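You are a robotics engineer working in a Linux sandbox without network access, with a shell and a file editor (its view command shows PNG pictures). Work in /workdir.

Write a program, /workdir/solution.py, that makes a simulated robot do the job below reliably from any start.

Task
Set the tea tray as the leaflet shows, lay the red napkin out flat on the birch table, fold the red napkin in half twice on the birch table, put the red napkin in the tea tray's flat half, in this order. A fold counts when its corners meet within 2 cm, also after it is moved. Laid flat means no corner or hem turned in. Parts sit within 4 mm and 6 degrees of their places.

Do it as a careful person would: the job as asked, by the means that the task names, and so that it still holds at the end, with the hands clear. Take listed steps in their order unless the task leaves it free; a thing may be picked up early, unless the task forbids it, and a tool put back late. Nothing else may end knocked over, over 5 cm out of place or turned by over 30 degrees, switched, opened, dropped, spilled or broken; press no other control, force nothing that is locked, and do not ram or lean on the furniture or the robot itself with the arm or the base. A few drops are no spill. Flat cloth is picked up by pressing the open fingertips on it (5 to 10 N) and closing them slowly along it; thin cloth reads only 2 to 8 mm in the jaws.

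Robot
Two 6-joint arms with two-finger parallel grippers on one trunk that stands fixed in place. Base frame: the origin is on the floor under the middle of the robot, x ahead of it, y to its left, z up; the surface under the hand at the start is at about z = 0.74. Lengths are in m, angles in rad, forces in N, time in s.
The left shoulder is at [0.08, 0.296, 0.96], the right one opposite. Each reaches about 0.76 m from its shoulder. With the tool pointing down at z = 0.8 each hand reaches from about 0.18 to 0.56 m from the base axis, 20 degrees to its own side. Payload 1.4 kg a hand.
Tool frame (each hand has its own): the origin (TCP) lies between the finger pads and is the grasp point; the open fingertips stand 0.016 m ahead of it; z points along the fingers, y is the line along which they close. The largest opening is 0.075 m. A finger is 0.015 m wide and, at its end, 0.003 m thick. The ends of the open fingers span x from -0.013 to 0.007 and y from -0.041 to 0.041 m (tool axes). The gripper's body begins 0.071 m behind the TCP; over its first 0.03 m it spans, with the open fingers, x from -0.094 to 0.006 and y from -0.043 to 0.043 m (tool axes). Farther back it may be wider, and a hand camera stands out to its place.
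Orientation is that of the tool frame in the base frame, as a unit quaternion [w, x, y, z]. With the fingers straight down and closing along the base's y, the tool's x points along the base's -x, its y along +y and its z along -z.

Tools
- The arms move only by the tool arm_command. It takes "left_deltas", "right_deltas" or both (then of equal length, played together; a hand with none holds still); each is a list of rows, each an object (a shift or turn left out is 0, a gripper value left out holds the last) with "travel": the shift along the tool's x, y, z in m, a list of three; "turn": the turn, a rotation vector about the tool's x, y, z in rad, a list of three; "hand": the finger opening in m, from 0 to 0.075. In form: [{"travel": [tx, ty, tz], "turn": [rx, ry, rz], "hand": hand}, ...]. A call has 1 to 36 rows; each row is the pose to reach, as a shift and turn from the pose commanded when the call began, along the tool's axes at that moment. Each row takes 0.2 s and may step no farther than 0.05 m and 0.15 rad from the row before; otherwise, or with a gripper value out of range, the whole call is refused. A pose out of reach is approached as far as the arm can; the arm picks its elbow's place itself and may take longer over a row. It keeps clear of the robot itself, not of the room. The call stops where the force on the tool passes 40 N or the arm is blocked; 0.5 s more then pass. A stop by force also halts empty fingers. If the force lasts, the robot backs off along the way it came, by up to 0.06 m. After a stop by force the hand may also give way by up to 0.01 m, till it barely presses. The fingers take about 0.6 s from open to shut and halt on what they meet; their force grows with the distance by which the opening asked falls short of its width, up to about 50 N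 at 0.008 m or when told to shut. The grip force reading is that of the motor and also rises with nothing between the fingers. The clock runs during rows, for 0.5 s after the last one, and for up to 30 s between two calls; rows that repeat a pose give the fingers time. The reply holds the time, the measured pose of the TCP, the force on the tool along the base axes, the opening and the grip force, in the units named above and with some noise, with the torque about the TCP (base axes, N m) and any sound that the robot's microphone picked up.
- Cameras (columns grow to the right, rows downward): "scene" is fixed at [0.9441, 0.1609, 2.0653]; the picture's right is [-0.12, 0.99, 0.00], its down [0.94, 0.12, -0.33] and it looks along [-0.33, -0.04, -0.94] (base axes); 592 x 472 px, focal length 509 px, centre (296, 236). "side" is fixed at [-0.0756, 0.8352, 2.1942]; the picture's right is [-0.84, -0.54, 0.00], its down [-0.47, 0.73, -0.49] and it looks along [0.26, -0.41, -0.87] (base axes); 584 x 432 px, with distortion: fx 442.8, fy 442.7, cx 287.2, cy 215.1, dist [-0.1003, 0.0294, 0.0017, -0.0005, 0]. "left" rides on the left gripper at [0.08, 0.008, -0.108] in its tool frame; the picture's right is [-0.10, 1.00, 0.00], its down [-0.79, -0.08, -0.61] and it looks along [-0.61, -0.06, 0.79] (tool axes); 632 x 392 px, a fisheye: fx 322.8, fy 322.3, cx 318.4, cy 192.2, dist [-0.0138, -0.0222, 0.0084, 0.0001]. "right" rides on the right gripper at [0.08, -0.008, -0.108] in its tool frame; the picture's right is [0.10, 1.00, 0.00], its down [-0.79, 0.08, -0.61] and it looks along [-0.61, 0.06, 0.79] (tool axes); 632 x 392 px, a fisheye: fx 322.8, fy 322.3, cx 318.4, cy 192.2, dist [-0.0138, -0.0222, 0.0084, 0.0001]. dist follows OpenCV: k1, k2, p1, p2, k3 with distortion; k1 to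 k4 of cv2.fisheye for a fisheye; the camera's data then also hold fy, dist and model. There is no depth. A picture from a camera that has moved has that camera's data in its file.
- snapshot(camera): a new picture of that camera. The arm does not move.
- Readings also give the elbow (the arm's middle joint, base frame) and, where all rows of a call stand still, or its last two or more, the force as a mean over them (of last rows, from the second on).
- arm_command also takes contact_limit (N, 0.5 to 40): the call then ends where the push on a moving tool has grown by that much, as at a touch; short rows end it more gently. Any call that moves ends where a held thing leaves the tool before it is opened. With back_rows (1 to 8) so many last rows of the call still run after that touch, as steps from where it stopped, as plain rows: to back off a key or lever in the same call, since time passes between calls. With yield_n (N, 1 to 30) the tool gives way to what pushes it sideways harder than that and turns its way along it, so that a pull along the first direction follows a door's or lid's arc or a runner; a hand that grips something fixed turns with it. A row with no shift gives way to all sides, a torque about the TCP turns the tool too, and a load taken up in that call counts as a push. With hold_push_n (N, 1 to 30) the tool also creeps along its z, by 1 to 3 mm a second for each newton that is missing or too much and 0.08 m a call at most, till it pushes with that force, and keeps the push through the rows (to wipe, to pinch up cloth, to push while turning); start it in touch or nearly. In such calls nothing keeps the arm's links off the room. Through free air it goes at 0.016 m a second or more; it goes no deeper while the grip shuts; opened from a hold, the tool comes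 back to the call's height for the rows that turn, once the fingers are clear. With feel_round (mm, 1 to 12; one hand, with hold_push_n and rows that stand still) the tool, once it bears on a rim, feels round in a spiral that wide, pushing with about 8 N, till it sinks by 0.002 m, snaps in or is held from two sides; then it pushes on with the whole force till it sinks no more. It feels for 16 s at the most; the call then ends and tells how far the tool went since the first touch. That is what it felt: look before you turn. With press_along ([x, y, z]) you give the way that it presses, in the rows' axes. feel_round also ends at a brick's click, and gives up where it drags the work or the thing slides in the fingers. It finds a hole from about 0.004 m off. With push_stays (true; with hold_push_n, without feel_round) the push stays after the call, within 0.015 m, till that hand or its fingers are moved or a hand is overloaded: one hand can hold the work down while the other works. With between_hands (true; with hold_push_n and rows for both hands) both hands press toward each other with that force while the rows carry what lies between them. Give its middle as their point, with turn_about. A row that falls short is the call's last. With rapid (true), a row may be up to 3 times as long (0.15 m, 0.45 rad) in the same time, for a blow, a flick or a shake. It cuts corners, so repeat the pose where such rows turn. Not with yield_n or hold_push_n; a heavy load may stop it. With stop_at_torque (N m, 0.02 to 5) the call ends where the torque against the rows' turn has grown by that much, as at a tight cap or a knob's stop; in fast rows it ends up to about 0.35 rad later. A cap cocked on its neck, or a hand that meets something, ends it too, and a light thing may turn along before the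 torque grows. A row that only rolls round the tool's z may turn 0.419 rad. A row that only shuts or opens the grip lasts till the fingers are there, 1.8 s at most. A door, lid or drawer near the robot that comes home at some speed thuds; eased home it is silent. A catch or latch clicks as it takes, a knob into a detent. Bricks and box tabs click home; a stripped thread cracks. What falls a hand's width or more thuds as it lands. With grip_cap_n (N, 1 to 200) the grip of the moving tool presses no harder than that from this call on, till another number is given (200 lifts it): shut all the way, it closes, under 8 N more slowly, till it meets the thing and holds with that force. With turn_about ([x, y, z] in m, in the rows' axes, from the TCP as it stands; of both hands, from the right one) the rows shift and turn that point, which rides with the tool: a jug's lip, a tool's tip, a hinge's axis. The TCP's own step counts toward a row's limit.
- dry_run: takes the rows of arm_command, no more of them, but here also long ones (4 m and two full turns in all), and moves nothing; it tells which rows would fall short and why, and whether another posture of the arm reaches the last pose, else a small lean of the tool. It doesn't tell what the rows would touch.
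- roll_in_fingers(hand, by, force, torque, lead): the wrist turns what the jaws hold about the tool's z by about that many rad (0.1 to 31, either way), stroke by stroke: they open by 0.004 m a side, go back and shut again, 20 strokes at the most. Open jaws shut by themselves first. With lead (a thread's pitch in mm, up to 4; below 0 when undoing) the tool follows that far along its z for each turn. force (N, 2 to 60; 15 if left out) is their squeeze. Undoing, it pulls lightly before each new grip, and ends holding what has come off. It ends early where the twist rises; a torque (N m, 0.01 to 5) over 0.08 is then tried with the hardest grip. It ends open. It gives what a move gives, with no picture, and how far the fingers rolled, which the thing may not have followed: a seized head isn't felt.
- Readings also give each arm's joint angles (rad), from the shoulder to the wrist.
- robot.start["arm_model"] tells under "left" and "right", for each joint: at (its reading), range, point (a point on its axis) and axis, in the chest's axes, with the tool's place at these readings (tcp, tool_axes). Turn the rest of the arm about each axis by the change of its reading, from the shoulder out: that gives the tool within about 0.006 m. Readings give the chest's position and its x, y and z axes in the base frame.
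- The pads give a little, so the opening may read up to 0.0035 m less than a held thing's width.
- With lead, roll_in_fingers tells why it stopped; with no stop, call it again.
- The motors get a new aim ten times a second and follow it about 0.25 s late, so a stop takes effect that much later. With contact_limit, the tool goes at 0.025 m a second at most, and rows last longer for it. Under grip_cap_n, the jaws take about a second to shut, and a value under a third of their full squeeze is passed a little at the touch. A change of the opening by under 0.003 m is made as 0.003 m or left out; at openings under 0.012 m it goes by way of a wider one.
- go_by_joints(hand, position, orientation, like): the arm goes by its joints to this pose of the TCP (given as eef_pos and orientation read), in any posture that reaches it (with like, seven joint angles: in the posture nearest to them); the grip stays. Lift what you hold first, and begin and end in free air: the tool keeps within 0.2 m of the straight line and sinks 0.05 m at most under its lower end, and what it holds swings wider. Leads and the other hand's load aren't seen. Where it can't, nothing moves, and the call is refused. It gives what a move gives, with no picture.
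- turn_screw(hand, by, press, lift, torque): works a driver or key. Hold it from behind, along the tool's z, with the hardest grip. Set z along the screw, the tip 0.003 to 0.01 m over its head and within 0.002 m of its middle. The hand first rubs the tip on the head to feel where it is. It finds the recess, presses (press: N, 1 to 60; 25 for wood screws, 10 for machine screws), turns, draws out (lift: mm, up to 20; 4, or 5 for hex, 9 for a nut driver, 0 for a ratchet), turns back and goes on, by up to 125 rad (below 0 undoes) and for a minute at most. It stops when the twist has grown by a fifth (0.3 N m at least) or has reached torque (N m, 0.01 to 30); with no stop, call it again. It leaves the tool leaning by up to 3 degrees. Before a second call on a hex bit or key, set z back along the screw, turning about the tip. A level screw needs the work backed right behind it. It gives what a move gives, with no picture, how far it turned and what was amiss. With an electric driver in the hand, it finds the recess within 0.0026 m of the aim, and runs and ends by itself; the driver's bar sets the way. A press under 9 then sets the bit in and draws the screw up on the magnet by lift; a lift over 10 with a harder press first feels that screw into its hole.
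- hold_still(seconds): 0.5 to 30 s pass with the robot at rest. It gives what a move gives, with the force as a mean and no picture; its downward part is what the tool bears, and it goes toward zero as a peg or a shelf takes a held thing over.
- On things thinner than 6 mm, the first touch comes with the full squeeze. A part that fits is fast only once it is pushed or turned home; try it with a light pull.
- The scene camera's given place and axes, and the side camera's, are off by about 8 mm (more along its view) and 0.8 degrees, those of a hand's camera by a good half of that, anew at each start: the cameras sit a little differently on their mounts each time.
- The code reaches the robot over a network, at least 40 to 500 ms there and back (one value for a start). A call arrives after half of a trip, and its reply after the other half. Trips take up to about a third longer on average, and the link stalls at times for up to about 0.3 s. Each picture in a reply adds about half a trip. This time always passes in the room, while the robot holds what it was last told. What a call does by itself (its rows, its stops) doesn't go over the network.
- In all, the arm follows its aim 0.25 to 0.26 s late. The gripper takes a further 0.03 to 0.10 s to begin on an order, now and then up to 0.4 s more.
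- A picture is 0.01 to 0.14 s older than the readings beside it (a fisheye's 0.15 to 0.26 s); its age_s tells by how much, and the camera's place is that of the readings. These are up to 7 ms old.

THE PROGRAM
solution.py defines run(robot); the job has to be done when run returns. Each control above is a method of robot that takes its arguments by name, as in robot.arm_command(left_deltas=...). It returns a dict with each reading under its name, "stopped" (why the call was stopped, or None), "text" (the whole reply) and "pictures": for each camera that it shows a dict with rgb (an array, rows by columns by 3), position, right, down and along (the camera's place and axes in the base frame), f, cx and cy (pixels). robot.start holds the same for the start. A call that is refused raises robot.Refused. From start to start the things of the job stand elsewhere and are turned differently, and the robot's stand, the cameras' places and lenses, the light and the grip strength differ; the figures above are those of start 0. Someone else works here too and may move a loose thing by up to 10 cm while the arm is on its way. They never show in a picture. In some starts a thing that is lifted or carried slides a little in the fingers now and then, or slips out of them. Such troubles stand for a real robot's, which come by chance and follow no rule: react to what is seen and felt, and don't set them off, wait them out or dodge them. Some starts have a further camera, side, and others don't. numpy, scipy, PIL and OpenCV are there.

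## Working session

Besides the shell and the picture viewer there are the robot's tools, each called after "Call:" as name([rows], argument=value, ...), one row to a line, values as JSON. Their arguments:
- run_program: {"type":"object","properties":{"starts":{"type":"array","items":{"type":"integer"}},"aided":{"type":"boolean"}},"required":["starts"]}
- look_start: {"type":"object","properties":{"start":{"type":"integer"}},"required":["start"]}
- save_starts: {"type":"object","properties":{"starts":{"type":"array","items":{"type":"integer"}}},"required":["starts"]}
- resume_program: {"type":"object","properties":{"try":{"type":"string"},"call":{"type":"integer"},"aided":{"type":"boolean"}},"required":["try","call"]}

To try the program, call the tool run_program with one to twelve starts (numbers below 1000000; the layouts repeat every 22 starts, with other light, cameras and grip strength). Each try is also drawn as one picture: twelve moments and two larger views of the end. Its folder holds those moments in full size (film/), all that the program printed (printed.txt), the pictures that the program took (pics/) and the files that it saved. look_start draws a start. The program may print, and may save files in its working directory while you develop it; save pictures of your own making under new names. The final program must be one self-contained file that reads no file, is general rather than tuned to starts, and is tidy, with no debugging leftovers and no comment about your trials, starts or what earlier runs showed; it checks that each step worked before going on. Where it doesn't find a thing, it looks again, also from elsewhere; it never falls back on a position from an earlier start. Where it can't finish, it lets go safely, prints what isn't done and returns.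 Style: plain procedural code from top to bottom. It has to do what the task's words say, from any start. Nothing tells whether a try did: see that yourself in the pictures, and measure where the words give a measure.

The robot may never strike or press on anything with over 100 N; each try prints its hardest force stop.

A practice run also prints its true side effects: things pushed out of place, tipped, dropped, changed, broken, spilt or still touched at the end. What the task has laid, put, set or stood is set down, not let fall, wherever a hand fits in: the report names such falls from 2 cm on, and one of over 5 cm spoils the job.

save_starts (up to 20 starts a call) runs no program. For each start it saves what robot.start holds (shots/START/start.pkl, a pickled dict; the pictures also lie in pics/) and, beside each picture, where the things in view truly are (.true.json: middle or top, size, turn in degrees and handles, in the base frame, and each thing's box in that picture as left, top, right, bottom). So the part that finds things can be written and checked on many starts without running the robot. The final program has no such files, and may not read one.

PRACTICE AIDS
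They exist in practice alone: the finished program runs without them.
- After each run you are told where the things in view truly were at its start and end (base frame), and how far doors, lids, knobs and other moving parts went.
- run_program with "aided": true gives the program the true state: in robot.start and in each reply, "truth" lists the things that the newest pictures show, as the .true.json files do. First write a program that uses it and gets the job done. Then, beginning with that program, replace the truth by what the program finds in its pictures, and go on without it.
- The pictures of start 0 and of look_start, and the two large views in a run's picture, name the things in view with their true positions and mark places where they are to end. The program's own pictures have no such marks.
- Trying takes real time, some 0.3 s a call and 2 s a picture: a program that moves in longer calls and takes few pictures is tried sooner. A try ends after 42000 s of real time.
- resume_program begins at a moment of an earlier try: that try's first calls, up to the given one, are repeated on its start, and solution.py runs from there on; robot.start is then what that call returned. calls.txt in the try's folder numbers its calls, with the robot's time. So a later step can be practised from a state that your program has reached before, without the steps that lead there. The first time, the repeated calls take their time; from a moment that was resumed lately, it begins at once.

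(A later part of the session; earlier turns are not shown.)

View /workdir/v/a.png

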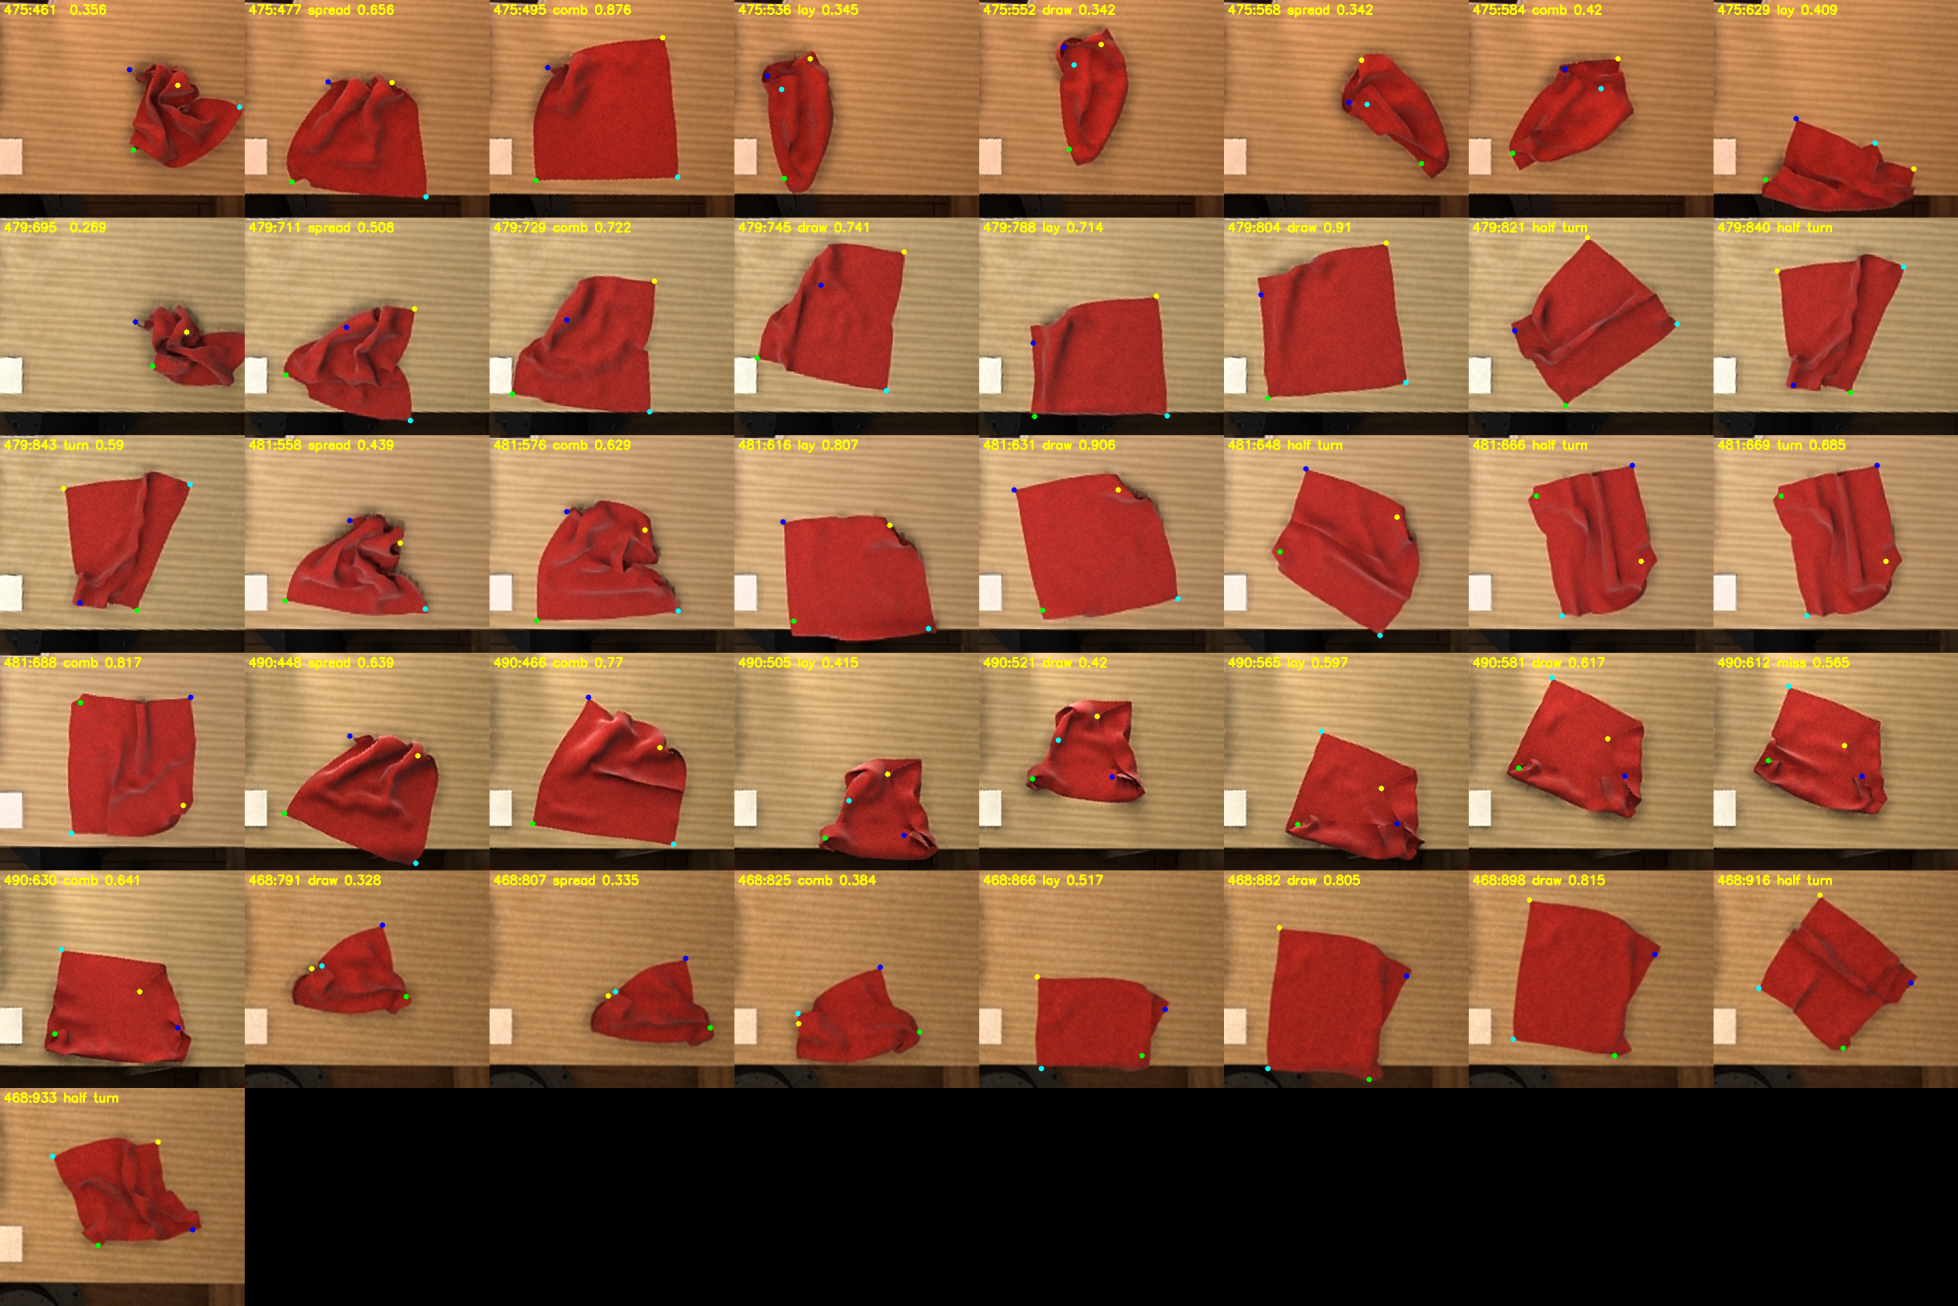

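```bash
cd /workdir && cat src/g_lay.py
```

```text
# ---------------------------------------------------------------- laying the napkin flat

MIDDLE = -0.295                            # the napkin is worked on this far from the table's middle line
PATIENCE = 2900                            # after so many seconds of the job, laying it flat is given up
PATIENCE = 1300  #DBG
LAYING = [(0.1, 0, 0.05), (0.4, 0.115, 0.16), (0.7, 0.23, 0.23), (1, 0.355, 0.255), (1, 0.275, 0.18), (1, 0.195, 0.1),
          (1, 0.12, 0.06), (1, 0.057, 0.048), (1, 0, 0)]


def table_spot(w, ahead, aside):
    """A spot given by its distance from the table's near edge and from its middle line."""
    return apply(on_table(w["places"]["table"]), (ahead - TABLE[0], aside, 0))[:2]


def table_coords(w, spots):
    """The distances of spots from the table's near edge and from its middle line."""
    return turned(np.asarray(spots) - w["places"]["table"][:2], -w["places"]["table"][2]) + (TABLE[0], 0)


def rim_of(middle, angle, halves):
    """Points round a rectangle."""
    points = grid((1, 0.25), (1, 0.25))
    return middle + turned(points[np.abs(points).max(1) == 1] * halves, angle)


def free_room(w, spots):
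    """How far some spots keep from the tray, the drying board and the leaflet; and from the table's edges."""
    tray, board, table = (turned(spots - w["places"][name][:2], -w["places"][name][2]) for name in ("tray", "board", "table"))
    things = [np.max(np.abs(tray) - TRAY, -1), np.max(np.abs(board) - BOARD, -1), np.max((0, -0.18) - table, -1)]
    return np.min(things), np.min(np.array(TABLE) - np.abs(table))


def crease_spots(middle, across, reach):
    """The hands' spots on a line: the left hand's to the left, as seen along the direction `across`."""
    return {hand: middle + side * reach * toward(across + np.pi / 2) for hand, side in zip(HANDS, (1, -1))}


def taking_mark(w, spots, closing):
    """How well the hands can pinch the cloth at their spots, closing in a direction."""
    askew = {hand: (hand in spots) * (8 * wrapped(TURNS, np.pi) ** 2 + SLIDING) for hand in HANDS}
    which, _, marks = stances(w, spots, {hand: closing for hand in spots}, askew)
    return np.max(np.where(marks > 0, marks, -np.inf) - np.add.outer(*(askew[hand][which[hand]] for hand in HANDS)) / 2)


def tipped(trail, angle):
    """The rotation vector that tilts fingers which point down toward a direction."""
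    return angle * np.cross(np.r_[toward(trail), 0], UP)


def plan_lay(w, spots, closings):
    """The best way to hang the napkin up by spots on two opposite hems, whichever hand takes which, and to draw it over
    the table toward the near edge: a mark and the routes."""
    plans, ahead = [], w["places"]["table"][2]
    for hands in (HANDS, HANDS[::-1]):
        taken = dict(zip(hands, spots))
        turn = wrapped(ahead - bearing(taken["left"] - taken["right"]) + np.pi / 2)
        choices = [(-0.3 * (hands != HANDS) - 3 * abs(aside) - 0.3 * abs(tip_over),
                    crease_spots(table_spot(w, -0.012, MIDDLE + aside), ahead, SIDE / 2 - 0.015),
                    {hand: ahead for hand in HANDS}, turn, toward(ahead), tipped(ahead, tip_over), LAYING)
                   for aside, tip_over in grid((0.02, 0.02), (30 * DEG, 15 * DEG))]
        plans.append(plan_carry(w, taken, dict(zip(hands, closings)), choices, (4, 4, 1, 0.5), 0.032))
    return max(plans, key=lambda plan: plan[0])


def lay_by_hem(w, red, routes):
    """Hang the napkin up and draw it down onto the table; and if enough of it lies there to hold the rest, on over the
    near edge, so that the end beyond the fingers falls open. False if it couldn't be taken."""
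    if not take_cloth(w, red, routes, 7):
        return False
    along = unit(routes["left"][-1][:3, 3] - routes["right"][-1][:3, 3])
    slack = {hand: route[:1] + [shifted(step, -0.02 * side * along) for step in route[1:-1]]
             for (hand, route), side in zip(sorted(routes.items()), (1, -1))}
    held = carry(w, slack, 0.15, 0.014)
    rows = map_axes(w)[0] > table_spot(w, 0.13, MIDDLE)[0]
    lying = np.sum(red_map(w, take(w, w["fixed"][0]))[rows] > 0) * CELL ** 2 / SIDE
    print("  lying", held, round(lying * 1000))  #DBG
    share = np.clip((lying - 0.06) / 0.03, 0.15, 1) if held else 0.15
    ends = {hand: shifted(route[-1], (aim(w, hand) - route[-2])[:3, 3] + (1 - share) * (route[-2] - route[-1])[:3, 3] * (1, 1, 0))
            for hand, route in routes.items()}
    move_hands(w, {hand: [between(aim(w, hand), shifted(end, 0.025 * UP), 0.8), end] for hand, end in ends.items()}, 0.08, rest=2)
    shot(w, "laid", HANDS)  #DBG
    withdraw(w, HANDS, 0.03)
    return True


def full_square(outline):
    """The corners that the napkin would have if all of its outline that isn't turned in stayed where it is."""
    def corners_of(x):
        return x[:2] + np.array([(0, 0), (1, 0), (1, 1), (0, 1)]) @ toward(x[2:]) * SIDE

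    def misfit(x):
        gaps = beyond(corners_of(x), outline) / 0.003
        return np.r_[np.where(gaps > 0, gaps / 2, np.tanh(gaps / 2)), (x[3] - x[2] - np.pi / 2) / DEG / 2]

    corners = four_corners(outline)
    starts = [np.r_[corner, angle, angle + np.pi / 2] for corner, side in zip(corners, bearing(sides_of(corners)))
              for angle in (side, side - 8 * DEG)]
    return corners_of(min((least_squares(misfit, start, max_nfev=30) for start in starts), key=lambda found: found.cost).x)


def is_flat(outline, curled=False):
    """Whether an outline is that of the whole napkin: four full, straight hems that end in sharp corners, or in
    `curled` ones, which stand up a little and so look blunt."""
    corners = four_corners(outline)
    sharp = corner_marks(outline)[0][(tips_of(outline)[:, None] + np.arange(-4, 5)) % len(outline)].max(1)
    return (max(cdist(corners, outline).min(1).max(), np.abs(beyond(corners, outline)).max()) < 0.0135 + 0.002 * curled
            and (curled or sharp.min() > 0.16) and np.linalg.norm(sides_of(corners), axis=1).min() > SIDE - 0.011)


def side_is_flat(outline, facing):
    """Whether the side of an outline that faces a direction is full and straight, with square corners."""
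    corners = four_corners(outline)
    corners = np.roll(corners, -np.argmax((corners + sides_of(corners) / 2) @ toward(facing)), 0)
    sides, points = sides_of(corners), outline[beyond(corners[:2], outline) < 0.08]
    return (np.linalg.norm(sides[0]) > SIDE - 0.016 and cdist(corners[:2], outline).min(1).max() < 0.018
            and np.abs(beyond(corners, points)).max() < 0.016 and np.abs(unit(sides[[1, 3]]) @ unit(sides[0])).max() < 0.2)


def near_side(w, outline):
    """The left and the right end of the side that is nearest to the robot."""
    points = full_square(outline) if area_of(outline) > 0.75 * SIDE ** 2 else outline
    ahead, aside = table_coords(w, points).T
    return np.array([points[np.argmax(side * aside - 1.2 * ahead)] for side in (1, -1)])


def spread(w, red, outline):
    """Draw a heap out by the near corner on its roomier side."""
    marks, inward = corner_marks(outline)
    ahead, aside = table_coords(w, outline).T
    side = np.sign(MIDDLE - aside.mean())
    corner = max(likely_corners(outline), key=lambda index: marks[index] + 8 * (side * aside[index] - ahead[index]))
    path = [outline[corner] + 0.028 * toward(inward[corner]), table_spot(w, 0.075, MIDDLE - 0.025 + 0.17 * side)]
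    slide(w, red, [{hand: path} for hand in HANDS])


def push_over_edge(w, red, outline, depth, back):
    """With a hand near each side, `depth` behind the near hem, stretch the napkin and slide that hem over the table's
    edge, where what is turned under falls open. With `back`, draw it up again."""
    ends, options = near_side(w, outline), []
    along = unit(ends[0] - ends[1])
    behind, aside = cross(outline - ends.mean(0), along), (outline - ends.mean(0)) @ along
    for depth in depth - np.array([0, 0.02, 0.04]):
        gaps = np.abs(behind - min(depth, 0.7 * behind.max()))
        sides = aside[gaps < gaps.min() + 0.004]
        sides = np.array([sides.max() - 0.04, sides.min() + 0.04])
        stretch = np.clip(0.12 - (sides[0] - sides[1]) / 2, 0.005, 0.03)
        options.append({hand: [ends.mean(0) + side * along + depth * turned(along, -np.pi / 2)]
                        + [table_spot(w, ahead, MIDDLE + side + sign * stretch) for ahead in [0.03] + back * [depth + 0.04]]
                        for hand, side, sign in zip(HANDS, sides, (1, -1))})
    return slide(w, red, options)


def draw_up(w, red, outline, dip):
    """Take the napkin near its far side, let `dip` of its length down over the table's edge, and draw it up again."""
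    ahead, aside = table_coords(w, outline).T
    far = ahead[np.abs(aside - aside.mean()) < 0.045]
    far, corners = far[far > far.mean()].min(), four_corners(outline)
    askew = wrapped(bearing(sides_of(corners)[np.argmax((corners + sides_of(corners) / 2)[:, 0])]), np.pi / 2)
    askew *= area_of(outline) > 0.7 * SIDE ** 2
    paths = [[table_spot(w, far - inset, aside.mean()), table_spot(w, max(0.04, min(far, SIDE - dip if dip else far) - inset), aside.mean()),
              table_spot(w, min(SIDE + 0.03, far + 0.115) - inset, MIDDLE + 0.02)] for inset in (0.055, 0.08, 0.105)]
    slide(w, red, [{"right": path} for path in paths], [np.pi / 2 + askew, np.pi / 2, np.pi / 2])


def lay_by_best_hem(w, red, outline, hems, inset):
    """Lay the napkin by one of `hems`, each a mark and two indices of its outline. False if none could be taken.

    The fingers take the hems on either side of it, clear of the corners, whose tips would stay bent.
    """
    best = (-np.inf, None)
    for mark, first, second in hems[:4]:
        stretches = outline[(np.array([[first], [second]]) + np.outer((-1, 1), np.arange(12, 39))) % len(outline)]
        closings = bearing(stretches[:, -1] - stretches[:, 0])
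        worth, routes = plan_lay(w, stretches.mean(1) + inset * toward(closings + (-np.pi / 2, np.pi / 2)), closings)
        print("  hem", round(mark, 2), np.round(table_coords(w, outline[[first, second]]), 2).tolist(), round(worth, 2), routes and describe(routes))  #DBG
        if worth > -1.2:
            best = max(best, (worth + 4 * mark, routes), key=lambda plan: plan[0])
    return bool(best[1]) and lay_by_hem(w, red, best[1])


def shift_napkin(w, red, outline, middle, turn):
    """Slide the napkin till its middle is at a spot, and turn it, with a hand on each side."""
    corners = four_corners(outline)
    centre, way = corners.mean(0), middle - corners.mean(0)
    side = np.argmax(sides_of(corners)[:, 1])
    along = sides_of(corners)[side] / 2 - 0.04 * unit(sides_of(corners)[side])
    lead = np.clip(cross(unit(along), way) / 0.15, -0.3, 0.3) * sides_of(corners)[(side + 1) % 4]
    slide(w, red, [{hand: [centre + spot, middle + turned(spot, turn)]
                    for hand, spot in zip(HANDS, (lead + share * along, lead - share * along))} for share in (1, 0.7)])


def turn_napkin(w, red, outline, sense):
    """Give the spread napkin a quarter turn, anticlockwise if `sense` is 1, in two slides with a hand on each side."""
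    turn = sense * np.pi / 4
    for _ in range(2):
        centres = np.linspace(outline.mean(0), table_spot(w, 0.185, MIDDLE - 0.01), 3)
        radius = cdist(centres[:1], outline).min() - 0.028
        slide(w, red, [{hand: centres + side * share * radius * toward(np.pi / 2 + lead + np.array([-0.5, 0, 0.5]) * turn)
                        for hand, side in zip(HANDS, (1, -1))} for share in (1, 0.75) for lead in (0, 20 * DEG)])
        red, outline = see_napkin(w)
        shot(w, "turn", w["fixed"][:1])  #DBG
        askew = w["places"]["table"][2] - bearing(sides_of(full_square(outline))[0])
        turn = sense * min(sense * askew % (np.pi / 2), 60 * DEG)


def needed_turn(outline):
    """1 if a fairly spread napkin is turned in only at its far left corner or its left side, -1 if at the right, else 0."""
    corners, area = four_corners(outline), area_of(outline) / SIDE ** 2
    (ahead, aside), missing = (corners - corners.mean(0)).T, cdist(corners, outline).min(1)
    blunt = np.argmax(missing * (ahead > 0))
    if missing[blunt] > 0.0135 and area > 0.92:
        return np.sign(aside[blunt])
    right, far, left = (int(side_is_flat(outline, facing * np.pi / 2)) for facing in (-1, 0, 1))
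    return (right - left) * (area > 0.7 and not far)


def shake_out(w, red, spot):
    """Lift the napkin by its top layer at a spot, so that its folds fall open, and draw it down again. True if it was."""
    trails = w["places"]["table"][2] + np.array([-45, 45]) * DEG
    choices = [(0, table_spot(w, 0.09, MIDDLE - 0.15 * np.sin(trail)), trail) for trail in trails]
    steps = [(0.1, 0, 0.05), (0.5, 0.12, 0.2), (1, 0.24, 0.3), (1, 0.12, 0.15), (1, 0, 0)]
    _, routes = max((plan_carry(w, {hand: spot}, {hand: 0}, [(worth, {hand: end}, {hand: 0}, 0, toward(trail), 0 * UP, steps)
                                                             for worth, end, trail in choices], (0, 0, 0.3, 0.05), 0.015)
                     for hand in HANDS), key=lambda plan: plan[0])
    print("  shake", round(_, 2), routes and describe(routes))  #DBG
    if not routes or not take_cloth(w, red, routes, 6):
        return False
    carry(w, routes, 0.15)
    withdraw(w, list(routes), 0.03)
    return True


def stroke_corner(w, red, outline):
    """Press shut fingertips on the cloth behind its bluntest corner: one holds it while the other strokes the corner down."""
    corners = full_square(outline)
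    blunt = cdist(corners, outline).min(1).argmax()
    inward = bearing(corners[blunt - 2] - corners[blunt])
    spots = corners[blunt] + np.outer((0.05, 0.01), toward(inward))
    mark, routes = max((plan_slide(w, {hand: spots}, [inward] * 2) for hand in HANDS), key=lambda plan: plan[0])
    print("  stroke", round(mark, 2), describe(routes), np.round(cdist(corners, outline).min(1) * 1000), table_coords(w, corners[blunt]))  #DBG
    hand, = routes
    targets = mark > -0.3 and hover(w, {hand: routes[hand][0]}, red, STROKE, True)
    if targets:
        press(w, targets, 4)
        tip, tilt, widths = tip_of(aim(w, hand)), pose(turn=rot(tipped(inward, -3.5 * DEG))), np.linspace(0, 0.056, 11)
        shot(w, "stroke", [hand])  #DBG
        poses = near_poses(shifted(aim(w, hand), -tip), np.outer(-0.008 - 0.55 * widths, np.r_[toward(inward), 0]))
        play(w, {hand: pose(tip) @ tilt @ poses}, {hand: STROKE + widths})
        shot(w, "stroke", [hand])  #DBG
        withdraw(w, [hand])
        shot(w, "stroke", [hand])  #DBG


def lay_flat(w):
    """Lay the napkin out till it is flat. Returns its map and its outline."""
    done = []
    for _ in range(36):
        red, outline = see_napkin(w)
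        area = area_of(outline) / SIDE ** 2
        since = done[len(done) - done[::-1].index("lay"):] if "lay" in done else done
        overhangs, far_side_flat = table_coords(w, outline)[:, 0].min() < 0.004, area > 0.55 and side_is_flat(outline, 0)
        sense, doubled = needed_turn(outline), area < 0.84 and not overhangs
        shot(w, "flat", w["fixed"][:1]); checkpoint(w, "flat%d" % _); corners = four_corners(outline)  #DBG
        print("FLAT", done[-1:], round(area, 3), np.round(np.linalg.norm(sides_of(corners), axis=1) * 1000), np.round(cdist(corners, outline).min(1) * 1000), round(np.abs(beyond(corners, outline)).max() * 1000), "far flat", far_side_flat)  #DBG
        if not overhangs and is_flat(outline, done.count("dip") > 1 and since.count("stroke") > 1):
            return red, outline
        if w["reading"]["t"] > PATIENCE:
            break
        if not overhangs and is_flat(outline, True) and since.count("stroke") < 2:
            stroke_corner(w, red, outline)
            done.append("stroke")
        elif done[-1:] == ["push"] or far_side_flat and (done[-1:] == ["lay"] or doubled and since.count("dip") < 3):
            draw_up(w, red, outline, 0.12 + 0.025 * ("dip" in since) + 0.035 * doubled)
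            done.append("dip")
        elif overhangs and done[-1:] != ["spread"] and done[-3:] != ["draw"] * 3:
            draw_up(w, red, outline, 0)
            done.append("draw")
        elif area < 0.42 and "spread" not in since[-2:]:
            spread(w, red, outline)
            done.append("spread")
        elif sense and since.count("turn") < 2 and (area > 0.92 or sense < 0 or "lay" in done):
            turn_napkin(w, red, outline, sense)
            done.append("turn")
        elif far_side_flat and not doubled and since.count("push") < 2 + since.count("turn"):
            push_over_edge(w, red, outline, 0.085, False)
            done.append("push")
        elif done[-1:] in (["comb"], ["draw"], ["dip"]):
            laid = lay_by_best_hem(w, red, outline, likely_hems(outline), 0.015 + 0.006 * ("miss" in since))
            done.append("lay" if laid else "miss")
        else:
            if not push_over_edge(w, red, outline, 0.12, True):
                spread(w, red, outline)
            done.append("comb")
    raise RuntimeError("the napkin could not be laid flat")
```

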